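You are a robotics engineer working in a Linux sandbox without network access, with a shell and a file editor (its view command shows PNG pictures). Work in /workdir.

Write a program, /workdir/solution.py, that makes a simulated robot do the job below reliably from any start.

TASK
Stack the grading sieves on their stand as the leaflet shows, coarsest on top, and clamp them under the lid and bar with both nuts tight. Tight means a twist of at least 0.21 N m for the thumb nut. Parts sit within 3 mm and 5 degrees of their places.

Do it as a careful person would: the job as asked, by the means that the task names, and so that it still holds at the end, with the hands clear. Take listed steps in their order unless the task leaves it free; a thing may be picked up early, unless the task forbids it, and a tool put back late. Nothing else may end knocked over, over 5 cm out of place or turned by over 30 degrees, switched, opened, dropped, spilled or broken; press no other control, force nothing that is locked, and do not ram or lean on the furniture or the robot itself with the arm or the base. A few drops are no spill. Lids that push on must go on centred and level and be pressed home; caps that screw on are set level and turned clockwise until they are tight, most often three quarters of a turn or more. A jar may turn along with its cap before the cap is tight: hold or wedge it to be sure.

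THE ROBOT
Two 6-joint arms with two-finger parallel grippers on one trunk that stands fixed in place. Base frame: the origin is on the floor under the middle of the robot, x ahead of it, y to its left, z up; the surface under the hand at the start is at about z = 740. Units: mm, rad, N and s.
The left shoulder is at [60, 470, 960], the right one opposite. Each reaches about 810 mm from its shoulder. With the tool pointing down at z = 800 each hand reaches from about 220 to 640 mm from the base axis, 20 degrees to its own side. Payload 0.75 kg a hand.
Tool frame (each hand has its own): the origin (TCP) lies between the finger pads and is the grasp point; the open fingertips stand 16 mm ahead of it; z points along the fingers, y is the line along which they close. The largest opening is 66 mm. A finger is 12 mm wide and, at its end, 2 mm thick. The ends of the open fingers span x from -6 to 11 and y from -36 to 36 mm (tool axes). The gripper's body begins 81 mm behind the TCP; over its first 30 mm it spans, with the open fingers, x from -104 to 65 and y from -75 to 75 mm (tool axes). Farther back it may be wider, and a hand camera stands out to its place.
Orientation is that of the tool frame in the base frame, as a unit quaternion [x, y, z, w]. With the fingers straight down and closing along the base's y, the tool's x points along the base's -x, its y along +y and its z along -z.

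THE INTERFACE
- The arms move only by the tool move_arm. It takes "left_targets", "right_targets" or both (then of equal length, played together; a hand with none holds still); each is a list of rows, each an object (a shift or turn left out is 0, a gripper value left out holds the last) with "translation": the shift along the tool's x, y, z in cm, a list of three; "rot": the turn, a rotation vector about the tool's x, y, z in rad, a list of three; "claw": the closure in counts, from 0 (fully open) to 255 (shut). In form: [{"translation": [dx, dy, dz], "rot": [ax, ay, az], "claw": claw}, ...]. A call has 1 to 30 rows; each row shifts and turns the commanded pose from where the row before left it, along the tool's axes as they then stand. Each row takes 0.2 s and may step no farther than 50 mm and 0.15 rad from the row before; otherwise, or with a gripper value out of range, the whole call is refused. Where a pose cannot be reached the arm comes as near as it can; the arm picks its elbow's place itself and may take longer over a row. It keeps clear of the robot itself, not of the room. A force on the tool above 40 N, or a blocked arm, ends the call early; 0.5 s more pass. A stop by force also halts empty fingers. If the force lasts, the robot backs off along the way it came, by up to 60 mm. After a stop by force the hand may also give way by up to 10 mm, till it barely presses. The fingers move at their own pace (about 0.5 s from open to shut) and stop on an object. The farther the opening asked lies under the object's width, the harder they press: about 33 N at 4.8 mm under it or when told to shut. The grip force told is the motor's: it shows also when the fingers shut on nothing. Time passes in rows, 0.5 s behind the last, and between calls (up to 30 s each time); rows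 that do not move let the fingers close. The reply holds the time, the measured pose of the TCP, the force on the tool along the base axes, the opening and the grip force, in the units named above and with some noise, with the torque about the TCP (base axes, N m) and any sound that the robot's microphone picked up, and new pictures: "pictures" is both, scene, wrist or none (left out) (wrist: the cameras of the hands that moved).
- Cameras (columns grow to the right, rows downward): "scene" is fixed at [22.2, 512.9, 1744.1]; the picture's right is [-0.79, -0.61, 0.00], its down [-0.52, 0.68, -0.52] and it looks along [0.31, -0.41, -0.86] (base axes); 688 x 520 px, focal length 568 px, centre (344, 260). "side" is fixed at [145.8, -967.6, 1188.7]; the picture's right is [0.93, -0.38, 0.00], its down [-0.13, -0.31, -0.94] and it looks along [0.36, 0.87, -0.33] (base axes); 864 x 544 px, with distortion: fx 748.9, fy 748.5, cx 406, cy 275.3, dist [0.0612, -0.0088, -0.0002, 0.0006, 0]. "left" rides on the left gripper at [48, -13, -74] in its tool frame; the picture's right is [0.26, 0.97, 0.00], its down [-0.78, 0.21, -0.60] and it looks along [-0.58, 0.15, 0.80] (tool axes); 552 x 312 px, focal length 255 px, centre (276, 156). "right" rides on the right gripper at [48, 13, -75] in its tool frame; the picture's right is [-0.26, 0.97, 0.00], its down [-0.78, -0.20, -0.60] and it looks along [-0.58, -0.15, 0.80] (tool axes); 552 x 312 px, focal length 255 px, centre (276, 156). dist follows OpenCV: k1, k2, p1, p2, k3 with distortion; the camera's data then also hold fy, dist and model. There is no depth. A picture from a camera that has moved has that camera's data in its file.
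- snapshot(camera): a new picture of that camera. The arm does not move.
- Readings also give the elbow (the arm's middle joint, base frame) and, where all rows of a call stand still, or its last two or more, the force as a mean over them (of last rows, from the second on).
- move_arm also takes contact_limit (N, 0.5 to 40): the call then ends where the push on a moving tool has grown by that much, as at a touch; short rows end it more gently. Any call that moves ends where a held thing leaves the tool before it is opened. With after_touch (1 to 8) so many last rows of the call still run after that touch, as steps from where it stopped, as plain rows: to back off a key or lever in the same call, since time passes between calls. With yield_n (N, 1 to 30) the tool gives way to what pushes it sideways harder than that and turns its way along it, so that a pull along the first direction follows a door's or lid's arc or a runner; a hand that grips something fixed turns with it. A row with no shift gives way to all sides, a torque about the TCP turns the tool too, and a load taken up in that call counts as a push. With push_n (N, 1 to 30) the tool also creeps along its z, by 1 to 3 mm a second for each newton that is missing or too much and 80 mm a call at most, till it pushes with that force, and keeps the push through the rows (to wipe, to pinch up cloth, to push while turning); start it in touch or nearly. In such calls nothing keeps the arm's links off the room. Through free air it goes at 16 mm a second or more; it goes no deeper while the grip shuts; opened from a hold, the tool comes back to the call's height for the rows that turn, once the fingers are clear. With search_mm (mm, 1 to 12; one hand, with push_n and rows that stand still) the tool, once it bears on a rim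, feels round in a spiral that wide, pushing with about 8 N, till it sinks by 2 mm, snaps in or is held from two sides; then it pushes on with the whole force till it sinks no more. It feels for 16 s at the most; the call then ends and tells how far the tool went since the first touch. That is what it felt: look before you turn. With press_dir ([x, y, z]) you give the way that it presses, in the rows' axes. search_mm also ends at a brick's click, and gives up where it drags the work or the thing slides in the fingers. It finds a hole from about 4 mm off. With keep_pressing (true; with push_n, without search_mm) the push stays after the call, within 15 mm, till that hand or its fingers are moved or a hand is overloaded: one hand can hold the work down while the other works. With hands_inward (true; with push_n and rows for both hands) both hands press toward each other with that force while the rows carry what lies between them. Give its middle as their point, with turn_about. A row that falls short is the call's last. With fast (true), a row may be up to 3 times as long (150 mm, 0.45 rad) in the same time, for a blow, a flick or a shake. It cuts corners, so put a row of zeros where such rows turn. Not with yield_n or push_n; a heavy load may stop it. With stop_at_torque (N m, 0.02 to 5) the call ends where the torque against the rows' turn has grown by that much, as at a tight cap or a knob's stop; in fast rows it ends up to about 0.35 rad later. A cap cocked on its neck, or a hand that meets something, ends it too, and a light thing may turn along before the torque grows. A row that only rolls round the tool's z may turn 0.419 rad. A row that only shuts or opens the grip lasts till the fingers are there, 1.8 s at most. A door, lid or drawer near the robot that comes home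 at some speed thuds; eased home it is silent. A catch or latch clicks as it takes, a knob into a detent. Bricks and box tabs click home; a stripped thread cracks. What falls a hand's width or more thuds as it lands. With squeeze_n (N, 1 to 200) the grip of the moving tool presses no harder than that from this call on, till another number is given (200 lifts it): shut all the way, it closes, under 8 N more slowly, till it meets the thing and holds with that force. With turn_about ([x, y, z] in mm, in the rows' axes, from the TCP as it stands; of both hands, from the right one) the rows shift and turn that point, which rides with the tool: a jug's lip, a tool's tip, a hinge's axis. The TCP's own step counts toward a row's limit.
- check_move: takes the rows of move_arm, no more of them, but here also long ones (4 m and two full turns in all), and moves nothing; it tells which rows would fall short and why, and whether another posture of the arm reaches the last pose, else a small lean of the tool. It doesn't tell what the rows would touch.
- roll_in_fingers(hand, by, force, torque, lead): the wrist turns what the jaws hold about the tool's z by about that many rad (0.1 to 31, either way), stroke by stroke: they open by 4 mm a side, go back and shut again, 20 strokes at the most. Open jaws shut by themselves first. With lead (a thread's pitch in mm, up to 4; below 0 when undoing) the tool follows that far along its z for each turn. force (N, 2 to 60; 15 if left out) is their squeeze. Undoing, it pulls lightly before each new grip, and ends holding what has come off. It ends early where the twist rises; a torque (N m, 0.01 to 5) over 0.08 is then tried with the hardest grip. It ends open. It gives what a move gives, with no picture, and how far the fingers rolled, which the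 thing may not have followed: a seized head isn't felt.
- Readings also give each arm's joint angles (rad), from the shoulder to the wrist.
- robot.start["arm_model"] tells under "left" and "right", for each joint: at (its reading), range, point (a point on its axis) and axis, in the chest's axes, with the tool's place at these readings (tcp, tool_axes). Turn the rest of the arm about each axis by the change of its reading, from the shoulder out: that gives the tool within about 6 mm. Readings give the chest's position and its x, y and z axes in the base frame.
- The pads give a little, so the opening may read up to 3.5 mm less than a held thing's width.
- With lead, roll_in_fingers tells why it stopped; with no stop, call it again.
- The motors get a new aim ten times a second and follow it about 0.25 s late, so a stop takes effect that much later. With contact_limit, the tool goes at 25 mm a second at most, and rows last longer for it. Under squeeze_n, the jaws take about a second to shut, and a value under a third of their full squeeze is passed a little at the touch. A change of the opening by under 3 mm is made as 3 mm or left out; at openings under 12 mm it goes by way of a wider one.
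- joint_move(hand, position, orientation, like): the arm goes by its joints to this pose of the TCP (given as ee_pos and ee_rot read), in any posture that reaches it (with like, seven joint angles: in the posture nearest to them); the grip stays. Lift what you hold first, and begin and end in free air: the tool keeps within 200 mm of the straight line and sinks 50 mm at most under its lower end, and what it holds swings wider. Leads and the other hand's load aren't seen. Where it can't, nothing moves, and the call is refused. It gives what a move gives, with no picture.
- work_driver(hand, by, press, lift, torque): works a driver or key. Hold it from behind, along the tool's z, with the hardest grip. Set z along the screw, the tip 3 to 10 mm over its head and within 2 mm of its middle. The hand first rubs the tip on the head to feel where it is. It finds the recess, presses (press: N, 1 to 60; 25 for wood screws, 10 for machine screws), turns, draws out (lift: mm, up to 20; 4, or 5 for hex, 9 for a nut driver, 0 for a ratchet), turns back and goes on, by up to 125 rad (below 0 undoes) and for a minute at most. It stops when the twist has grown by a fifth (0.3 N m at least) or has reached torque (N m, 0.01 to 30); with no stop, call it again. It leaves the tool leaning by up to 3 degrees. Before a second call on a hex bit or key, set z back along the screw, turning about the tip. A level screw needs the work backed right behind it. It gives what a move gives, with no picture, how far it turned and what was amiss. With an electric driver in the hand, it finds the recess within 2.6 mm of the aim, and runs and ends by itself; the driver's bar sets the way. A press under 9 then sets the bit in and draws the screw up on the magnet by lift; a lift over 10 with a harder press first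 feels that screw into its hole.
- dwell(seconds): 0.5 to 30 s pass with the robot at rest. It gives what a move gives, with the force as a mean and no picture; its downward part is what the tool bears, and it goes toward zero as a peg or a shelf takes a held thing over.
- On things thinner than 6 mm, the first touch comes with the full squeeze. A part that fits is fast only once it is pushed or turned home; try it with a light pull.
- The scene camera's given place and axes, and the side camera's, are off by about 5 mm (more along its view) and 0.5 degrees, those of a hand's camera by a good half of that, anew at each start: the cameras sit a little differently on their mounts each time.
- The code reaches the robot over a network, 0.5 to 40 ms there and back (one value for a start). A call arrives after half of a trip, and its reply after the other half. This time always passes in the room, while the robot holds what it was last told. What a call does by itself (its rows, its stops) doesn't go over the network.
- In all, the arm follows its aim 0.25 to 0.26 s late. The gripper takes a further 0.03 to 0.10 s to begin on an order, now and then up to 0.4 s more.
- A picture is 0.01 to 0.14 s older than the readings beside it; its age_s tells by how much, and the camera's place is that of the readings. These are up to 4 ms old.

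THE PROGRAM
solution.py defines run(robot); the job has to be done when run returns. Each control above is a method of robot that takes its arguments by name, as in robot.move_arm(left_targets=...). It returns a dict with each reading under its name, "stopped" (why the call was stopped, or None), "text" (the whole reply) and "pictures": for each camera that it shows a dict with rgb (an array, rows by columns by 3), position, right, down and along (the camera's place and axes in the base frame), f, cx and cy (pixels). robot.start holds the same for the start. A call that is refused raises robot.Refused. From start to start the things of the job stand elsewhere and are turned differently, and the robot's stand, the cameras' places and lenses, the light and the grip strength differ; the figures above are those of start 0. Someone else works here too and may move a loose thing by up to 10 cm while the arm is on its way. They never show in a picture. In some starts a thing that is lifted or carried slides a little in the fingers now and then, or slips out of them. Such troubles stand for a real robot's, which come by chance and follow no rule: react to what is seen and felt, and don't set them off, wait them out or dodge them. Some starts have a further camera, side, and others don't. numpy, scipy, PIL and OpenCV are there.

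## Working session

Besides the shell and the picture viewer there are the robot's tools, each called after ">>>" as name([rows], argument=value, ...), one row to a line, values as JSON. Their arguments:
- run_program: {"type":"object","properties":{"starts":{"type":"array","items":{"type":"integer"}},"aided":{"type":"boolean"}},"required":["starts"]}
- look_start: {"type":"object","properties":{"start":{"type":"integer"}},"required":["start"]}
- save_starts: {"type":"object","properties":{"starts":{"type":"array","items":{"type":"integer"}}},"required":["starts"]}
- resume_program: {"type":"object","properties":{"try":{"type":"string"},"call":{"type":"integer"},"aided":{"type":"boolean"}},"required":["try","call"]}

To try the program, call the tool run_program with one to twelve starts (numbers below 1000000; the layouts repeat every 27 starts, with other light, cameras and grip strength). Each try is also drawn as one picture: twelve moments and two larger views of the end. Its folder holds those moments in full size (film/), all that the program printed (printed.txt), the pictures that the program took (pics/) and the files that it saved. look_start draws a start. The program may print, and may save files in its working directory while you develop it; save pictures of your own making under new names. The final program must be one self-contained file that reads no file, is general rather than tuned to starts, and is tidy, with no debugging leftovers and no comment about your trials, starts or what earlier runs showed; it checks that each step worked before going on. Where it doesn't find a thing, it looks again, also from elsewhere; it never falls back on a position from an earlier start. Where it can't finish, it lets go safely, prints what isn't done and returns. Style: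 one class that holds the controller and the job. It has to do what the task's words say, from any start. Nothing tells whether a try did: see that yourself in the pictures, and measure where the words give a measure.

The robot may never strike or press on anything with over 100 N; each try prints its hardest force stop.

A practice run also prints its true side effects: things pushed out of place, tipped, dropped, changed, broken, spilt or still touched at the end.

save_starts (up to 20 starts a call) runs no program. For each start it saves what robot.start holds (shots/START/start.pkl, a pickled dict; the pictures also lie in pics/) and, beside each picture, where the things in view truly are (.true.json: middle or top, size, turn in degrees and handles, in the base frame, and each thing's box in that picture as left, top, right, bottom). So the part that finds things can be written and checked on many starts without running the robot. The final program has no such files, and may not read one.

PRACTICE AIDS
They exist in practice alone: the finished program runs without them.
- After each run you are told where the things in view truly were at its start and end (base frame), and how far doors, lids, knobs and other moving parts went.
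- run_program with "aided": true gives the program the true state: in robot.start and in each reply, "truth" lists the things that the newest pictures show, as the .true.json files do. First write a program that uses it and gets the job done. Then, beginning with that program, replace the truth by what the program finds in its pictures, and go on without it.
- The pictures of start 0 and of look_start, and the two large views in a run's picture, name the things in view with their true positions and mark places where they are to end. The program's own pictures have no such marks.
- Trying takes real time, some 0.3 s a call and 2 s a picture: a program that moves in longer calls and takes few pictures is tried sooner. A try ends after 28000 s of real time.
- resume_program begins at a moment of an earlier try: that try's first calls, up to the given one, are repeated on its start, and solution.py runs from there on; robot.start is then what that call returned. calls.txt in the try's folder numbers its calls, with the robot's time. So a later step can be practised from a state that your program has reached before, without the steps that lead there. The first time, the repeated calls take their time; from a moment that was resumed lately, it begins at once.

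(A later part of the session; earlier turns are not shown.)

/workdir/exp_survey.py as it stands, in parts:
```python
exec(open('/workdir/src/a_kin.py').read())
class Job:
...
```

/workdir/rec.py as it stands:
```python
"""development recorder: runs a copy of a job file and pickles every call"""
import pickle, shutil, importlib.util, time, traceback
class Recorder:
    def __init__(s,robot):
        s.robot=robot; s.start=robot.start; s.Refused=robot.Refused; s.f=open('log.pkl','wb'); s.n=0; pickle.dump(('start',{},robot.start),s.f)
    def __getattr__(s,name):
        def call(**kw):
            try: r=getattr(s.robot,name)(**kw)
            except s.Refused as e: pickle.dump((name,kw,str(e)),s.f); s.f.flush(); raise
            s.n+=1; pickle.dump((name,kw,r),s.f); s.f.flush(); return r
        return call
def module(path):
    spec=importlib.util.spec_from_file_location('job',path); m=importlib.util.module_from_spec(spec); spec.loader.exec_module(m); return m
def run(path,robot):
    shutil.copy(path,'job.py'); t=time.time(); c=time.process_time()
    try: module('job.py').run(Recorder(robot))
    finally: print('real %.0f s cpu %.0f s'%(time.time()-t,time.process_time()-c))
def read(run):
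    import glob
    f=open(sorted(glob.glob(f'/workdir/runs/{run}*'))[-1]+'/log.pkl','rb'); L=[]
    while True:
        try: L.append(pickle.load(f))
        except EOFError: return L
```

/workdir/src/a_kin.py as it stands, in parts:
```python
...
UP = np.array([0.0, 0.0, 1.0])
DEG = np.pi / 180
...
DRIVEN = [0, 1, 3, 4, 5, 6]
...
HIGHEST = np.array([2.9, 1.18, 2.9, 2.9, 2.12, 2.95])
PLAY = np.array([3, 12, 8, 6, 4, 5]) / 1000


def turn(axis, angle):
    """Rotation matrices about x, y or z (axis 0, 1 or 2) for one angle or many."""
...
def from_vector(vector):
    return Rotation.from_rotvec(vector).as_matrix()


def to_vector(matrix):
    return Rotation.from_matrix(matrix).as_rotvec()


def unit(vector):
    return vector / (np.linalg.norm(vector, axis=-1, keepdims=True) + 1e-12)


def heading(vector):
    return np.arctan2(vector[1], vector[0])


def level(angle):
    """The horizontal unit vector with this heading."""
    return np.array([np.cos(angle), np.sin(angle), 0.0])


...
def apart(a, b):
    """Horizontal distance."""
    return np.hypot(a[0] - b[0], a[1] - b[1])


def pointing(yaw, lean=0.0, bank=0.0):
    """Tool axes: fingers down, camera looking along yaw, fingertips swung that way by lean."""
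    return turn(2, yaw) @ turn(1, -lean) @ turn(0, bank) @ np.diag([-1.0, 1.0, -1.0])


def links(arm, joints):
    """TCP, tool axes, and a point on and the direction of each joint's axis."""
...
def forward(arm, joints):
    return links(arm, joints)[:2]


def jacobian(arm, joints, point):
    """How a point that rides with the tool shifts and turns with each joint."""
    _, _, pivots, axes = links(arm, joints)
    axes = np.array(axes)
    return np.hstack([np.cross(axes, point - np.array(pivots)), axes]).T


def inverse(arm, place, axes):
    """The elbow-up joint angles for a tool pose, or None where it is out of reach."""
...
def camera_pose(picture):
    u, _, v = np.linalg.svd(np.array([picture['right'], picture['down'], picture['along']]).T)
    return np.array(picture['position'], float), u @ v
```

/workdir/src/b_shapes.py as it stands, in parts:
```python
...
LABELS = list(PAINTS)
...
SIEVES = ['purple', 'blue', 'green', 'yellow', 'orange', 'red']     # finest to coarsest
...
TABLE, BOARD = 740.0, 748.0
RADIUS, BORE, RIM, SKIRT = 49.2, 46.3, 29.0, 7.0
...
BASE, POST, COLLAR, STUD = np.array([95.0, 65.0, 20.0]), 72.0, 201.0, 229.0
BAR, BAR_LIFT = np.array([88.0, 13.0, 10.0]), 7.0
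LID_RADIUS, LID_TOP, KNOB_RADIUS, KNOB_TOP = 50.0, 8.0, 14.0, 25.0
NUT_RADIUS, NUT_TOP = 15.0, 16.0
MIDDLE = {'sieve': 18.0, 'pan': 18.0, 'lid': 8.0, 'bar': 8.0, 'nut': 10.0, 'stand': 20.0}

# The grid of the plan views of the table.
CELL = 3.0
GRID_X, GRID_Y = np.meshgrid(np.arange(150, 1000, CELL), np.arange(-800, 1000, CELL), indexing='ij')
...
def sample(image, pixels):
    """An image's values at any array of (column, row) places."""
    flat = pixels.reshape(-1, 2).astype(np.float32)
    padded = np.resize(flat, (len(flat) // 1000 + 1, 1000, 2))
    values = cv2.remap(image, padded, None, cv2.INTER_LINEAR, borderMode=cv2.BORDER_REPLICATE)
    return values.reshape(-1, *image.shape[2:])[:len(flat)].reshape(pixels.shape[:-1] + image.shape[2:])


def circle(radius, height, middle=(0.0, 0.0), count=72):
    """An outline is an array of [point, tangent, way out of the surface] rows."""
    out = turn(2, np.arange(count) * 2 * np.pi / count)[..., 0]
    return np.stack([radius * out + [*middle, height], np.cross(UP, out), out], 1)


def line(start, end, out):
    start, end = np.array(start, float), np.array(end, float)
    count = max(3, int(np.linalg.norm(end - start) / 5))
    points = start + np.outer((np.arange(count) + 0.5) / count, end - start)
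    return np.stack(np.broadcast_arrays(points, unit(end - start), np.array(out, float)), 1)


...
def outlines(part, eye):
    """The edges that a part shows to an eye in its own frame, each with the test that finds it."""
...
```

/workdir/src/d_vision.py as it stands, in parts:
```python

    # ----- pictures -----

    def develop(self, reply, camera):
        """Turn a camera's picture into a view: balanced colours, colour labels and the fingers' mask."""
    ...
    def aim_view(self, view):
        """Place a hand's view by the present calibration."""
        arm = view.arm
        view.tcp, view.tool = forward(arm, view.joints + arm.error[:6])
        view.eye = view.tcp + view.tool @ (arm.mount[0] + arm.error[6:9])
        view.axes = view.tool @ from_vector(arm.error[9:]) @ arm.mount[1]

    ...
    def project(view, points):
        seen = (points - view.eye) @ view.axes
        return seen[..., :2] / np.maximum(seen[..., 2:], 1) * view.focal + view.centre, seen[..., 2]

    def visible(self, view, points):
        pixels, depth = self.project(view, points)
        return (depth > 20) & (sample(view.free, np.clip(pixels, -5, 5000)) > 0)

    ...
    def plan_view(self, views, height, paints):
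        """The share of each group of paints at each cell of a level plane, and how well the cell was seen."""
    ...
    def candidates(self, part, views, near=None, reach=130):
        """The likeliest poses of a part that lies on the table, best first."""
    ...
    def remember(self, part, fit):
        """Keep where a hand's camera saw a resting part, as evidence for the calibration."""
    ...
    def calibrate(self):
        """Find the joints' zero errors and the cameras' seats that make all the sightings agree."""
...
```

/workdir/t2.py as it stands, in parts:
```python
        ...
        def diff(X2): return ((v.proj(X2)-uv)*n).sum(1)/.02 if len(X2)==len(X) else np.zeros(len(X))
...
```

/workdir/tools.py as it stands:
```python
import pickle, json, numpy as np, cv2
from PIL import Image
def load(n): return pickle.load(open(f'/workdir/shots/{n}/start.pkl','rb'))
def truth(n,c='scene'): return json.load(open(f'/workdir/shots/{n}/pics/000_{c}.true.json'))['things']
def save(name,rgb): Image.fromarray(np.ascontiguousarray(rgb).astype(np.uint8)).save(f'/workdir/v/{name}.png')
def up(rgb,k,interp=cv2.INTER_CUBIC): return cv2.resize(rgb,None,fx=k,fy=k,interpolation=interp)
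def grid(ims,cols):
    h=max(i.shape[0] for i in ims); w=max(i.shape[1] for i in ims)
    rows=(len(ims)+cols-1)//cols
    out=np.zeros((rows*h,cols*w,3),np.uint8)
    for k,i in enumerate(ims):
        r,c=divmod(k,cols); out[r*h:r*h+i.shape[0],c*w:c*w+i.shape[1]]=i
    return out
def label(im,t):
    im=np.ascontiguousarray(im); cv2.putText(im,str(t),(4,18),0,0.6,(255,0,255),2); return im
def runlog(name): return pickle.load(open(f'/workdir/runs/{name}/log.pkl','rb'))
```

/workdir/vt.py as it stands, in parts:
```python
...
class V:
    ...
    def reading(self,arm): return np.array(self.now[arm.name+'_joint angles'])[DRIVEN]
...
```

```bash
cd /workdir
cat > t11.py <<'EOF'
from vt import *
D=[]
for s in (28,29,30,31,32,33,34,35,36,37,39):
    L=rec.read(f'014_start{s}'); v=V(L[0][2])
    for a in v.arms:
        v.now=L[0][2]; rp=lambda r:(np.array(r[a.name+'_ee_pos']),Rotation.from_quat(r[a.name+'_ee_rot']).as_matrix()); p,R=rp(v.now); q0=v.reading(a)
        for n,k,r in L[1:]:
            if a.name+'_targets' not in k: continue
            for row in k[a.name+'_targets']: p=p+R@row.get('translation',[0,0,0])*10; R=R@from_vector(row['rot'])
            v.now=r; q=v.reading(a)
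            if r['stopped']: p,R=rp(r)
            else:
                aim=inverse(a,p,R); _,_,P,_=links(a,q)
                if aim is not None: D.append(np.r_[s,a.sign,(aim-q)*1000,q-q0,apart(P[3],a.shoulder)])
            q0=q
D=np.array(D)
for j in range(6):
    for sg in(1,-1):
        m=D[:,8+j]*sg>.03; y=D[m,2+j]; A=np.c_[np.ones(m.sum()),D[m,14]/500-1]; x=np.linalg.lstsq(A,y,rcond=None)[0]
        print(j,sg,m.sum(),x,'res',(y-A@x).std().round(1),'L/R',[np.median(y[D[m,1]==k]).round(1) for k in(-1,1)],'by start',np.array([np.median((y-A@x)[(D[m,0]==s)&(D[m,1]==1)]) for s in np.unique(D[:,0])]))
EOF
python3 t11.py 2>&1 | grep -v Warn
```

```text
0 1 66 [ -8.  -34.9] res 7.0 L/R [np.float64(-0.6), np.float64(6.6)] by start [13.   9.2 -4.8 -1.  -2.1  7.1 -0.2  3.7  6.7  4.2 -0.2]
0 -1 111 [ 4.  -7.6] res 5.7 L/R [np.float64(3.0), np.float64(4.9)] by start [ 6.3  4.4 -8.8  2.1 -5.7 -0.7  1.1  0.1  3.3 -3.8 -0.9]
1 1 108 [ -4.9 -22.8] res 9.8 L/R [np.float64(2.4), np.float64(-0.9)] by start [-10.3  -9.2 -12.2   2.9  -7.8  -7.4   7.1   3.7   7.6  -5.7   8.8]
1 -1 92 [-27.6 -33.1] res 9.6 L/R [np.float64(-14.4), np.float64(-20.4)] by start [-11.9 -12.4 -15.3  -3.5  -4.4 -10.9  -2.    1.3  -0.6  -6.5   1.3]
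2 1 94 [7.9 7.5] res 9.8 L/R [np.float64(1.8), np.float64(7.5)] by start [12.1 14.7 14.7 -1.9  0.3  4.2  1.1  1.8 -4.2  6.3 -7.4]
2 -1 90 [ 6.  54.1] res 15.9 L/R [np.float64(-9.5), np.float64(-2.8)] by start [10.9 13.3 18.  -2.3  5.   4.7 -8.9 -4.9 -7.8  7.8 -1.9]
3 1 71 [-3.  -7.3] res 9.7 L/R [np.float64(5.7), np.float64(-5.1)] by start [-13.   -2.3  -1.3  -4.1  -3.5  -5.   -8.7   2.3  -7.2  -1.6  -3.4]
3 -1 73 [-7.  -1.4] res 11.4 L/R [np.float64(2.0), np.float64(-11.9)] by start [-9.9 -3.4 -5.3 -7.4  1.2 -7.4 -8.9  3.  -6.3 -2.5 -5.8]
4 1 82 [ -2.9 -17.7] res 10.2 L/R [np.float64(2.7), np.float64(-3.7)] by start [ -9.6 -11.4 -11.8   4.4  -4.3  -6.    7.5  -0.8   1.3  -3.4   5.1]
4 -1 106 [-7.2 -8.4] res 6.8 L/R [np.float64(-2.4), np.float64(-6.9)] by start [-11.6 -11.2 -11.1   0.8  -2.8  -7.2   4.4   0.4   5.8  -1.2   4.6]
5 1 110 [ 1.7 -7.4] res 10.3 L/R [np.float64(-2.0), np.float64(8.4)] by start [12.2  9.2 -0.2  3.3  3.6  4.5  3.5  1.9  8.9  4.   2.4]
5 -1 103 [ -2.9 -24.3] res 7.9 L/R [np.float64(-2.4), np.float64(3.2)] by start [ 6.6  1.7 -3.1  3.5 -1.4 -0.4  3.4  0.2  8.5 -1.2  1.4]
```

```bash
cd /workdir; python3 - <<'EOF'
s=open('src/a_kin.py').read()
s=s.replace("PLAY = np.array([3, 12, 8, 6, 4, 5]) / 1000\n","""PLAY = np.array([3, 12, 8, 6, 4, 5]) / 1000         # how far friction keeps each joint behind its aim
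SAG = np.array([0, 15, 0, 0, 0, 0]) / 1000
STILL = {'rot': [0, 0, 0]}
""")
s+='''

def upright(direction):
    """The least turn that makes this direction point straight up."""
    axis = np.cross(direction, UP)
    return from_vector(unit(axis) * np.arctan2(np.linalg.norm(axis), direction[2]))


def tilt(axes):
    return np.arccos(np.clip(axes[2, 2], -1, 1))
'''
open('src/a_kin.py','w').write(s)
s=open('src/b_shapes.py').read()
s+='''

def hand_balls(arm, width):
    """Balls (x, y, z, radius) that fill the gripper, the first four of them its fingertips."""
    half = width / 2
    balls = [(0, k * (half + y), z, r) for y, z, r in ((1, 11, 5), (4, -2, 9), (7, -18, 13)) for k in (1, -1)]
    balls += [(j * x, k * (half + 11), z, 15) for x, z in ((8, -36), (11, -58)) for j in (1, -1) for k in (1, -1)]
    balls += [(x, y, -94, 19) for x in (13, -13) for y in (-60, -30, 0, 30, 60)]
    balls += [(-8, 0, -125, 30), (0, 0, -165, 32), (0, 0, -200, 35), (50, 13 * arm.sign, -85, 16)]
    return np.array(balls + [(-60, 0, -120, 23), (-85, 0, -112, 27), (-103, 0, -105, 25)], float)


def part_balls(part):
    """Balls that fill a part, in its own frame."""
    if part.kind == 'nut':
        return np.array([[0, 0, 12, 15.0]])
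    if part.kind == 'bar':
        return np.array([[x, 0, 9, 13] for x in np.linspace(-76, 76, 9)])
    radius = 8 if part.kind == 'lid' else 14
    return np.column_stack([circle(RADIUS - radius, radius, count=16)[:, 0], np.full(16, radius)])


def prism(place, top, radius, size=(0, 0), yaw=0.0):
    """An upright obstacle: a rectangle of this half size, widened all round by the radius."""
    return [place[0], place[1], top, radius, size[0], size[1], yaw]


def prism_gap(points, prisms):
    """The level distance from each point to each prism, below zero inside."""
    x, y, _, radius, half_x, half_y, yaw = np.asarray(prisms, float).reshape(-1, 7).T
    dx, dy = points[..., :1] - x, points[..., 1:2] - y
    along = abs(dx * np.cos(yaw) + dy * np.sin(yaw)) - half_x
    across = abs(dy * np.cos(yaw) - dx * np.sin(yaw)) - half_y
    return np.hypot(np.maximum(along, 0), np.maximum(across, 0)) + np.minimum(np.maximum(along, across), 0) - radius


def footprint(part):
    yaw = heading(part.axes[:, 0])
    if part.kind in ('stand', 'bar'):
        size = BASE if part.kind == 'stand' else BAR
        return prism(part.place, part.place[2] + size[2], 0, size, yaw)
    radius, height = (NUT_RADIUS, NUT_TOP) if part.kind == 'nut' else (RADIUS, RIM)
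    return prism(part.place, part.place[2] + height + radius * np.sin(tilt(part.axes)), radius + 1)


def at_cells(image, points):
    """A plan view's values under these points."""
    rows = np.clip(np.rint((points[..., 0] - GRID_X[0, 0]) / CELL), 0, image.shape[0] - 1).astype(int)
    columns = np.clip(np.rint((points[..., 1] - GRID_Y[0, 0]) / CELL), 0, image.shape[1] - 1).astype(int)
    return image[rows, columns]


def rectangles(mask, least_area):
    """The smallest rectangles round a mask's large patches, largest first, as prisms."""
    patches, count = ndimage.label(mask)
    areas = np.bincount(patches.ravel())[1:] * CELL ** 2
    found = []
    for index in np.argsort(-areas)[:(areas > least_area).sum()]:
        cells = patches == index + 1
        middle, size, angle = cv2.minAreaRect(np.float32([GRID_X[cells], GRID_Y[cells]]).T.copy())
        found.append(prism(middle, 0, 0, np.array(size) / 2 + CELL / 2, angle * DEG))
    return found
'''
open('src/b_shapes.py','w').write(s)
EOF
cat > src/c_motion.py <<'EOF'


class SieveStacker:
    """Sees the table, moves the arms and does the job. A step that fails raises RuntimeError."""

    def __init__(self, robot):
        self.robot, self.now = robot, robot.start
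        self.arms = [self.new_arm('left', -1), self.new_arm('right', 1)]
        self.stand = self.new_part('stand', 'stand')
        self.layers = [self.new_part('pan', 'pan')] + [self.new_part('sieve', name) for name in SIEVES]
        self.layers += [self.new_part('lid', 'lid'), self.new_part('bar', 'bar')]
        self.nuts = [self.new_part('nut', name) for name in ('first nut', 'second nut')]
        self.parts = self.layers + self.nuts
        self.held = None            # the part in a hand and its pose in that tool's frame
        self.room = None            # the table, the boards and what stands on them
        self.gains, self.sightings = {}, []

    def new_arm(self, name, sign):
        arm = SimpleNamespace(name=name, sign=sign, shoulder=np.array([60.0, -470.0 * sign, 960.0]),
                              error=np.zeros(12), sense=np.zeros(6), parked=False)
        arm.aim, arm.sent = self.reading(arm), self.read_pose(arm)
        tcp, tool = forward(arm, arm.aim)
        eye, axes = camera_pose(self.now['pictures'][name])
        arm.mount = tool.T @ (eye - tcp), tool.T @ axes
        return arm

    @staticmethod
    def new_part(kind, name):
        return SimpleNamespace(kind=kind, name=name, place=None, axes=np.eye(3), mark=None, seated=False)

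    # ----- readings -----

    def reading(self, arm):
        return np.array(self.now[arm.name + '_joint angles'])[DRIVEN]

    def read_pose(self, arm):
        return np.array(self.now[arm.name + '_ee_pos']), Rotation.from_quat(self.now[arm.name + '_ee_rot']).as_matrix()

    def opening(self, arm):
        return self.now[arm.name + '_width']

    def joints(self, arm):
        """The joint angles with their zero errors taken out."""
        return self.reading(arm) + arm.error[:6]

    def pose(self, arm):
        return forward(arm, self.joints(arm))

    # ----- moving -----

    def send(self, arm, rows, **options):
        """Play rows on one arm; False if they were cut short."""
        for first in range(0, len(rows), 30):
            self.now = self.robot.move_arm(**{arm.name + '_targets': rows[first:first + 30]}, **options)
            if self.now['stopped']:
                arm.aim, arm.sent, arm.sense = self.reading(arm), self.read_pose(arm), np.zeros(6)
                if self.held and 'left the tool' in self.now['stopped']:
                    self.held.part.place, name, self.held = None, self.held.part.name, None
                    raise RuntimeError(f'the {name} slipped out of the fingers')
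                return False
        return True

    def drive(self, arm, aims, step=40.0, **options):
        """Command a run of joint angles, as rows no longer than step."""
        rows = []
        for aim in aims:
            places, axes = forward(arm, np.linspace(arm.aim, aim, 13))
            shift = np.linalg.norm(np.diff(places, axis=0), axis=1).max()
            swing = np.linalg.norm(to_vector(axes[:-1].transpose(0, 2, 1) @ axes[1:]), axis=1).max()
            count = int(12 * max(shift / step, swing / 0.135)) + 1
            for place, tool in zip(*forward(arm, np.linspace(arm.aim, aim, count + 1)[1:])):
                rows.append({'translation': list(arm.sent[1].T @ (place - arm.sent[0]) / 10),
                             'rot': list(to_vector(arm.sent[1].T @ tool))})
                arm.sent = place, tool
            arm.aim = aim
        return self.send(arm, rows, **options)

    @staticmethod
    def load(arm, joints):
        """How much each joint's sag and friction grow with the arm's reach."""
        return np.array([1, apart(links(arm, joints)[2][3], arm.shoulder) / 500, 1, 1, 1, 1])

    def move(self, arm, path, step=40.0, **options):
        """Go through true joint angles, aiming each joint ahead by its sag and friction."""
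        aims, last = [], self.joints(arm)
        for joints in path:
            sense = np.where(abs(joints - last) > 0.003, np.sign(joints - last), arm.sense)
            if (sense != arm.sense).any():
                aims.append(last - arm.error[:6] + (sense * PLAY - SAG) * self.load(arm, last))
            aims.append(joints - arm.error[:6] + (sense * PLAY - SAG) * self.load(arm, joints))
            arm.sense, last = sense, joints
        arm.parked = False
        return self.drive(arm, aims, step, **options)

    def slide(self, arm, place, axes, step=15.0, **options):
        """Go to a pose in a straight line."""
        start, tool = self.pose(arm)
        swing = to_vector(axes @ tool.T)
        shares = np.linspace(0, 1, int(np.linalg.norm(place - start) / 30) + 2)[1:]
        path = [inverse(arm, start + share * (place - start), from_vector(share * swing) @ tool) for share in shares]
        if any(joints is None for joints in path):
            raise RuntimeError(f'the {arm.name} arm cannot reach that far')
        return self.move(arm, path, step, **options)

    def nudge(self, arm, change, **options):
        """Turn joints by small angles, taking up the play of those that reverse."""
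        sense = np.where(change != 0, np.sign(change), arm.sense)
        play = 0.7 * (sense - arm.sense) * PLAY * self.load(arm, arm.aim)
        arm.sense = sense
        return self.drive(arm, [arm.aim + change + play], 15.0, **options)

    def settle(self, arm, place, axes, across=1.0, height=2.0, point=np.zeros(3), tries=8):
        """Bring a point of the tool to its place within these limits, moving as few of the sticky joints as will do."""
        weights = np.array([1 / across, 1 / across, 1 / height, 50, 50, 50])
        for _ in range(tries):
            tcp, tool = self.pose(arm)
            miss = np.r_[place + axes @ point - tcp - tool @ point, to_vector(axes @ tool.T)] * weights
            if np.hypot(*miss[:2]) < 1 and abs(miss[2]) < 1 and abs(miss[3:]).max() < 1.4:
                return True
            rows = jacobian(arm, self.joints(arm), tcp + tool @ point) * weights[:, None]
            choices = []
            for choice in range(1, 64):
                used = rows * (choice >> np.arange(6) & 1)
                change = np.linalg.solve(used.T @ used + np.eye(6), used.T @ miss)
                jitter = used * np.array([2, 3, 3, 3, 3, 2]) / 1000
                choices.append((((used @ change - miss) ** 2).sum() + (jitter ** 2).sum(), change))
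            if not self.nudge(arm, min(choices, key=lambda choice: choice[0])[1]):
                break
        return False

    def set_fingers(self, arm, width):
        """Open the fingers to about this width, or shut them; gives the opening that results."""
        self.send(arm, [{'claw': int(np.clip(255 * (1 - width / 66), 0, 255))}, STILL])
        return self.opening(arm)

    def look(self, arm):
        self.send(arm, [STILL], pictures='wrist')
        return self.develop(self.now, arm.name)

    def overlook(self):
        return self.develop(self.robot.snapshot(camera='scene'), 'scene')

    @staticmethod
    def posture(arm, bearing, reach, height, yaw=0, lean=0, bank=0):
        """Joint angles for a pose told from the shoulder, its angles in degrees toward the robot's middle."""
        place = arm.shoulder * [1, 1, 0] + reach * level(arm.sign * bearing * DEG) + height * UP
        return inverse(arm, place, pointing(arm.sign * (bearing + yaw) * DEG, lean * DEG, arm.sign * bank * DEG))

    def park(self, arm):
        if not arm.parked:
            self.travel(arm, self.posture(arm, 15, 250, 1040))
            arm.parked = True

    def take_turn(self, arm):
        """Get the other arm out of the way, and make sure of this one's commanded pose while it is in free air."""
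        for other in self.arms:
            if other is not arm:
                self.park(other)
        if arm.parked:
            self.now = self.robot.joint_move(hand=arm.name, position=list(arm.sent[0]), like=list(np.insert(arm.aim, 2, 0)),
                                             orientation=list(Rotation.from_matrix(arm.sent[1]).as_quat()))
            arm.parked = False
EOF
cat > src/e_plan.py <<'EOF'

    # ----- the room -----

    def map_room(self, views):
        """Work out the table top, the boards on it, and the height of what stands there besides the parts."""
        (table, board), seen = self.plan_view(views, (TABLE + BOARD) / 2, [['table'], ['board']])
        cells = np.dstack([GRID_X, GRID_Y])
        bare = table + board > 0.5
        tops = rectangles(ndimage.binary_closing(ndimage.binary_opening(bare, iterations=2), iterations=6), 1e5)
        if not tops:
            raise RuntimeError('the table is not in view')
        boards = rectangles(ndimage.binary_opening(board > 0.5, iterations=3), 15000)
        inside = -prism_gap(cells, tops[:1])[..., 0]
        on_board = -prism_gap(cells, boards).min(-1, initial=999)
        known = prism_gap(cells, [footprint(part) for part in self.things()]).min(-1) < 25
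        strange = ndimage.binary_opening((seen > 0) & ~bare & ~known & (inside > 10), iterations=6)
        # The leaflet rises from its front edge; so may anything else that hides the table.
        depth = np.zeros(GRID_X.shape)
        for row in range(1, len(depth)):
            depth[row] = (depth[row - 1] + CELL) * strange[row]
        front = GRID_X[inside > 0].min()
        self.room = SimpleNamespace(
            inside=inside, on_board=on_board, taken=strange | (seen == 0),
            height=ndimage.maximum_filter(np.where(strange, TABLE + np.minimum(1.7 * depth + 10, 270), 0), 11),
            walls=np.where(GRID_X > front + 150, inside, inside[int((front + 150 - GRID_X[0, 0]) / CELL)]))
        bar = self.layers[-1]
        if bar.place is not None:
            self.room.taken |= prism_gap(cells, footprint(bar))[..., 0] < 10

    def surface(self, place, radius=0.0):
        if self.room is None:
            return (TABLE + BOARD) / 2
        return BOARD if at_cells(self.room.on_board, place) > -radius else TABLE

    def things(self):
        """All that rests at a known place."""
        return [part for part in [self.stand] + self.parts
                if part.place is not None and not (self.held and self.held.part is part)]

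    def posts(self, stand=None):
        stand = stand or self.stand
        return [stand.place + side * POST * stand.axes[:, 0] for side in (1, -1)]

    def obstacles(self, but=()):
        prisms = [footprint(part) for part in self.things() if not any(part is other for other in but)]
        if self.stand.place is not None:
            prisms += [prism(post, TABLE + top, radius) for post in self.posts() for top, radius in ((COLLAR, 7), (STUD, 4))]
        return prisms

    def clearance(self, arm, joints, prisms, width, carried=None):
        """The least gap between the arm, with what it carries, and the room, for each row of joint angles."""
        balls = hand_balls(arm, width)
        if carried:
            load = part_balls(carried.part)
            balls = np.vstack([balls, np.column_stack([carried.place + load[:, :3] @ carried.axes.T, load[:, 3]])])
        tcp, tool, pivots, _ = links(arm, np.atleast_2d(joints))
        points = tcp[:, None] + balls[:, :3] @ tool.transpose(0, 2, 1)
        forearm = pivots[3][:, None] + np.linspace(0.2, 1, 5)[:, None] * (pivots[2] - pivots[3])[:, None]
        points, radii = np.hstack([points, forearm]), np.r_[balls[:, 3], [35] * 5]
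        beside, above = prism_gap(points, prisms), points[..., 2:] - np.reshape(prisms, (-1, 7))[:, 2]
        gaps = np.hypot(np.maximum(beside, 0), np.maximum(above, 0)) + np.minimum(np.maximum(beside, above), 0)
        ground = points[..., 2] - BOARD
        ground[:, :4] += 25
        gaps = np.minimum(gaps.min(-1, initial=999), ground)
        if self.room:
            gaps = np.minimum(gaps, np.minimum(points[..., 2] - at_cells(self.room.height, points),
                                               at_cells(self.room.walls, points) - 10))
        return (gaps - radii).min(1)

    # ----- planning -----

    def travel(self, arm, goal):
        """Go to these joint angles by the shortest of a few ways that keeps well clear of everything."""
        start, prisms = self.joints(arm), self.obstacles()
        carried = self.held if self.held and self.held.arm is arm else None

        def lifted(joints, height, back):
            place, axes = forward(arm, joints)
            inward = unit((arm.shoulder - place) * [1, 1, 0])
            place = place + max(height - place[2], 0) * UP
            options = (inverse(arm, place + (back + more) * inward, axes) for more in range(0, 161, 20))
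            return next((option for option in options if option is not None), joints)

        ways = [[goal]]
        for height in (850, 910, 1030, 1070):
            for back in (0, 90, 180):
                ways.append([lifted(start, height, 0), lifted(start, height, back),
                             lifted(goal, height, back), lifted(goal, height, 0), goal])
                ways.append([lifted(start, height, back), lifted(goal, height, back), goal])
        rated = []
        for way in ways:
            joints = np.vstack([np.linspace(a, b, int(abs(b - a).max() / 0.05) + 2) for a, b in zip([start] + way, way)])
            gaps = self.clearance(arm, joints, prisms, self.opening(arm), carried)
            run = np.r_[0, np.linalg.norm(np.diff(forward(arm, joints)[0], axis=0), axis=1).cumsum()]
            wanted = np.minimum(np.minimum(gaps[0] + 0.2 * run, gaps[-1] + 0.2 * (run[-1] - run)), 32)
            rated.append((run[-1] + 60 * (wanted - gaps).max(), gaps.min() - min(gaps[0], 0), way))
        _, gap, way = min(rated, key=lambda rating: rating[0])
        if gap < -3:
            raise RuntimeError(f'the {arm.name} arm has no clear way')
        if not self.move(arm, way, 28.0 if carried else 42.0):
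            raise RuntimeError(f'the {arm.name} arm met something on its way')

    def strain(self, arm, place, axes, prisms, width):
        """How awkward a tool pose is for the arm; infinite where it cannot be taken safely."""
        joints = inverse(arm, place, axes)
        if joints is None:
            return np.inf
        gap = self.clearance(arm, joints, prisms, width)[0]
        stretch, straight = max(0.0, 0.85 - joints[2]), max(0.0, 0.45 - abs(joints[4]))
        twist = max(0.0, abs(joints[5]) - 2.0) + max(0.0, abs(joints[3]) - 0.8)
        return np.inf if gap < 3 else 10 * stretch ** 2 + 6 * straight + 2 * twist + max(0.0, 20 - gap) / 8

    def grip_pose(self, arm, part, place, axes, lean):
        """The tool's pose when it holds a part that has this pose: a sieve by its wall, else round its middle."""
        pad = {'lid': (0, 0, KNOB_TOP - 5.5), 'bar': (0, 0, 5), 'nut': (0, 0, 11.5)}.get(
            part.kind, (0, arm.sign * 47.8, RIM - 7))
        tool = axes @ pointing(0, lean)
        return place + axes @ pad - 8 * tool[:, 2], tool

    @staticmethod
    def spins(part, axes):
        """The part's axes turned in all the ways in which it looks the same."""
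        return axes @ turn(2, np.arange(0, 360, 180 if part.kind == 'bar' else 15) * DEG)

    def best_grip(self, arm, part, place, axes, lean, rise):
        """The least strain of holding a part at this pose and a little above it, with the part's axes for it."""
        prisms = self.obstacles(but=[part] + [other for other in self.parts if other.seated])
        rated = []
        for spun in self.spins(part, axes):
            tcp, tool = self.grip_pose(arm, part, place, spun, lean)
            strain = self.strain(arm, tcp, tool, prisms, OPENING[part.kind])
            if np.isfinite(strain):
                strain += self.strain(arm, tcp + rise * UP, tool, prisms, OPENING[part.kind])
            rated.append((strain, spun))
        return min(rated, key=lambda rating: rating[0])

    def plan(self, part, place, axes, arms=None, leans=LEANS):
        """The easiest way for one arm to take a part and set it at this pose without a new grip, or None."""
        plans = []
        for arm in arms or self.arms:
            for lean in np.array(leans) * DEG:
                setting, spun = self.best_grip(arm, part, place, axes, lean, 35)
                if np.isfinite(setting):
                    taking, _ = self.best_grip(arm, part, part.place, part.axes, lean, 45)
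                    plans.append(SimpleNamespace(arm=arm, lean=lean, axes=spun, strain=taking + 1.5 * setting + 3 * abs(lean)))
        return min((plan for plan in plans if np.isfinite(plan.strain)), key=lambda plan: plan.strain, default=None)
EOF
python3 - <<'EOF'
s=open('/workdir/src/b_shapes.py').read()
s=s.replace("\n# The grid of","""OPENING = {'sieve': 30.0, 'pan': 30.0, 'lid': 52.0, 'bar': 50.0, 'nut': 55.0}    # of the fingers, to take each
LEANS = (0, 10, -10, 20, -20, 30, -30, 42, -42)

# The grid of""")
open('/workdir/src/b_shapes.py','w').write(s)
s=open('/workdir/src/d_vision.py').read()
s+='''
    # ----- knowing where things are -----

    def sight(self, view, part, guess, spread=(5, 5, 4, 0.08, 0.08, 0.06), search=10.0):
        """A fit that is good enough to trust, or None."""
        if not self.visible(view, guess.place + MIDDLE[part.kind] * UP + circle(12, 0, count=4)[:, 0]).any():
            return None
        fit = self.fit(view, part, guess, spread, search)
        if fit is None or fit.match < 0.5 or fit.share < 0.3:
            return None
        if part.kind in ('pan', 'lid'):
            knob, disc = (np.median(sample(view.rgb, self.project(view, fit.place + ring[:, 0] @ fit.axes.T)[0]))
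                          for ring in (circle(8, KNOB_TOP - 3), circle(32, LID_TOP)))
            if (knob < 0.55 * disc) != (part.kind == 'lid'):
                return None
        return fit

    def locate(self, part, views, near=None):
        """Search the views for a part that lies on the table; True if it was found."""
        best, most = [], 0.0
        for guess in self.candidates(part, views, near):
            others = [footprint(other) for other in self.things() if other is not part]
            if part.kind == 'nut' and prism_gap(guess.place, others).min(initial=99) < 4:
                continue
            spread = (6, 6, 4, 0.1, 0.1, 0.08) if part.kind != 'stand' else (6, 6, 2, 0.01, 0.01, 0.08)
            fits = [fit for fit in (self.sight(view, part, guess, spread) for view in views) if fit]
            evidence = guess.score * max((fit.share * fit.match for fit in fits), default=0)
            if evidence > most:
                best, most = fits, evidence
        if best:
            self.accept(part, best, anew=True)
        return bool(best)

    def accept(self, part, fits, anew=False):
        """Take a part's pose from its surest fit, and let the hands' fits count toward the calibration."""
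        fit = min(fits, key=lambda fit: np.trace(fit.doubt[:3, :3]) + (0 if fit.view.arm else 100))
        if anew or part.mark is None or apart(fit.middle, part.mark.point) > 8:
            part.mark = SimpleNamespace(point=fit.middle, height=fit.middle[2], doubt=50.0)
        part.place, part.axes = fit.place, fit.axes
        self.rest_mark(part)
        for fit in fits:
            if fit.view.arm:
                self.remember(part, fit)

    def rest_mark(self, part):
        """Tell the calibration how high a part must lie, where that is known."""
        reach = {'nut': NUT_RADIUS, 'bar': 0, 'stand': 0}.get(part.kind, RADIUS - 3)
        low, high = self.surface(part.place, -0.3 * reach), self.surface(part.place, reach)
        rest = (low + high) / 2 + (BAR_LIFT if part.kind == 'bar' else 0)
        if abs(part.place[2] - rest) < 12:
            part.mark.height = rest + MIDDLE[part.kind]
            part.mark.doubt = 1.0 if low == high and self.room else 4.0

    def sweep(self, arm):
        """Views of the table from all over an arm's side."""
        self.take_turn(arm)
        views = []
        for pose in SURVEY:
            self.travel(arm, self.posture(arm, *pose))
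            views.append(self.look(arm))
        return views

    def survey(self):
        """Calibrate the arms on the sieves, then find everything and map the room."""
        for arm in self.arms:
            place, axes = self.pose(arm)
            self.move(arm, [inverse(arm, place + max(1035 - place[2], 0) * UP, axes), self.posture(arm, 15, 250, 1040)])
            arm.parked = True
        views = [view for arm in self.arms for view in self.sweep(arm)]
        self.understand(views, [self.overlook()])

    def understand(self, views, fixed):
        for part in self.layers[1:7]:
            fits = [self.sight(view, part, guess, (15, 15, 15, 0.1, 0.1, 0.01), 12.0) for view in views
                    if (view.label == LABELS.index(part.name)).sum() > 150 for guess in self.candidates(part, [view])[:1]]
            fits = [fit for fit in fits if fit]
            if fits:
                point = np.median([fit.middle for fit in fits], 0)
                part.mark = SimpleNamespace(point=point, height=BOARD - 1 + MIDDLE['sieve'], doubt=3.0)
                for fit in fits:
                    self.remember(part, fit)
        for _ in range(2):
            self.calibrate()
            self.sightings = []
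            for view in views:
                self.aim_view(view)
            for part in [self.stand] + self.parts:
                part.place = None
            for part in [self.stand] + self.parts:
                self.locate(part, views) or self.locate(part, fixed)
            self.map_room(views + fixed)
        self.calibrate()
        for part in self.things():
            part.place = part.mark.point - MIDDLE[part.kind] * part.axes[:, 2]
'''
open('/workdir/src/d_vision.py','w').write(s)
s=open('/workdir/src/b_shapes.py').read()
s=s.replace("\n# The grid of","""# Postures for the first look round: bearing, reach, height, yaw, lean and bank.
SURVEY = [(15, 250, 1040, -30, -10, 0), (12, 420, 1040, -25, -10, 0), (30, 300, 1030, -20, -10, 15),
          (55, 330, 1030, 0, -10, 0), (55, 480, 1030, -80, 0, 15), (45, 480, 1040, 0, -5, -10),
          (35, 520, 1030, -150, 0, 0), (15, 480, 1030, -70, 0, 0), (8, 500, 1030, 90, 0, 0), (10, 330, 1030, 60, -10, -15)]

# The grid of""")
open('/workdir/src/b_shapes.py','w').write(s)
EOF
cat > build.py <<'EOF'
import glob
open('/workdir/job.py','w').write(''.join(open(f).read() for f in sorted(glob.glob('/workdir/src/*.py'))))
EOF
cat > vt.py <<'EOF'
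"vision test bench"
import rec, tools, time, sys
from tools import save, grid, label, up
exec(open('/workdir/build.py').read()); exec(compile(open('/workdir/job.py').read(),'/workdir/job.py','exec')); np.set_printoptions(suppress=True,precision=1,linewidth=200)
V=lambda start: SieveStacker(SimpleNamespace(start=start))
COL=np.array([[40,90,60],[220,180,130],[128,128,128],[150,60,200],[40,80,230],[0,220,0],[240,220,0],[255,130,0],[230,0,0]],'u1')
def views_of(run):
    L=rec.read(run); v=V(L[0][2]); out=[]
    for n,k,r in L:
        if 'left_width' in r: v.now=r
        for c in r['pictures']:
            if c!='side': w=v.develop(r,c); w.name=c; out.append(w)
    T={(t['name'],tuple(t['centre'])):t for n,k,r in L for t in r.get('truth',[])}
    return v,out,list(T.values())
def overlay(v,view,part,pose,im,k,col=(255,0,255)):
    for t,o in outlines(part,pose.axes.T@(view.eye-pose.place)):
        for u in (v.project(view,o[:,0]@pose.axes.T+pose.place)[0]+.5)*k-.5:
            if abs(u).max()<5000: cv2.circle(im,tuple(int(round(a)) for a in u),0 if k<2 else 1,col,-1)
HALF=dict(sieve=14.5,pan=14.5,lid=12.5,bar=5,nut=8,stand=114.5)
def error(T,part):
    if part.place is None: return None
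    c=part.place+HALF[part.kind]*(part.axes[:,2] if part.kind!='stand' else UP)
    T=[t for t in T if t['name'].split()[-1]==part.kind]
    if not T: return None
    t=min(T,key=lambda t:apart(t['centre'],c)); return c-t['centre'],t
def roomimage(v):
    r=v.room; im=np.zeros(r.inside.shape+(3,),'u1'); im[r.inside>0]=(40,90,60); im[r.on_board>0]=(220,180,130); im[r.taken]//=2; im[...,2]=np.where(r.height>0,(r.height-740).clip(0,255),im[...,2]); im[r.walls<0]=(90,0,0)
    cells=np.dstack([GRID_X,GRID_Y])
    for p in v.things(): im[prism_gap(cells,footprint(p))[...,0]<0]=COL[LABELS.index(p.name)] if p.kind=='sieve' else (255,255,255) if p.kind!='nut' else (255,0,255)
    return im[::-1,::-1]
EOF
cat > t10.py <<'EOF'
from vt import *
ims=[]
for s in sys.argv[1:]:
    t0=time.process_time(); v,W,T=views_of(s); H=[w for w in W if w.arm][2:]
    v.understand(H,[w for w in W if not w.arm][-1:])
    print(s,'n',[sum(x.view.arm is a for x in v.sightings) for a in v.arms],'miss',np.percentile([x.miss for x in v.sightings],[50,90,100]),'cpu %.1f'%(time.process_time()-t0))
    print('   ',*[p.name[:3]+(str(np.round(error(T,p)[0]).astype(int)) if error(T,p) else ' NONE') for p in [v.stand]+v.parts])
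    ims.append(label(roomimage(v).copy(),s))
save('a',grid(ims,3))
EOF
python3 t10.py 014_start27 014_start28 014_start29 014_start30 014_start32 014_start36
```

```text
014_start27 n [31, 34] miss [1.  1.5 2.3] cpu 17.2
    sta[3 1 0] pan[1 1 1] pur[1 1 1] blu[1 2 0] gre[1 1 0] yel[1 1 0] ora[1 1 0] red[1 1 0] lid[2 1 1] bar[1 1 0] fir[1 1 1] sec[2 0 1]
014_start28 n [30, 31] miss [0.8 1.6 5.1] cpu 16.8
    sta[3 1 1] pan[4 0 1] pur[3 0 1] blu[3 1 0] gre[3 1 1] yel[3 1 0] ora[3 1 0] red[3 0 1] lid[4 0 1] bar[3 0 0] fir[3 0 0] sec[4 1 0]
014_start29 n [30, 30] miss [0.9 1.8 2.8] cpu 16.3
    sta[-2 -4  1] pan[-3 -4  1] pur[ 1 -1  0] blu[-6 -4 -1] gre[ 3 -3 -4] yel[-4 -3  1] ora[-1 -1  0] red[ 0 -4  0] lid[-5 -6  1] bar[-5 -3  0] fir[-1 -2  1] sec[-2 -4  0]
014_start30 n [31, 33] miss [0.9 2.  2.9] cpu 16.0
    sta[-2 -2  0] pan[-6 -4  1] pur[ 0 -1  1] blu[-6 -3 -4] gre[ 0 -2  1] yel[-3 -3 -2] ora[0 0 0] red[-1 -2  0] lid[-4 -5 -2] bar[-6 -2  0] fir[-1  0  1] sec[-2 -2  2]
014_start32 n [31, 31] miss [0.8 1.5 2.9] cpu 16.2
    sta[3 3 1] pan[5 3 1] pur[3 3 0] blu[ 6  4 -1] gre[ 4  3 -4] yel[5 4 1] ora[3 3 0] red[3 3 0] lid[5 4 1] bar[6 3 0] fir[4 2 1] sec[2 2 2]
014_start36 n [35, 19] miss [0.8 1.7 3.8] cpu 16.7
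    sta[1 1 0] pan[ 4 -1  1] pur[-2 -1  1] blu[4 1 0] gre[-2  3 -3] yel[2 2 0] ora[1 1 0] red[-1  1  0] lid[4 1 1] bar[ 3 -1  0] fir[0 1 0] sec[-2  1  0]
```

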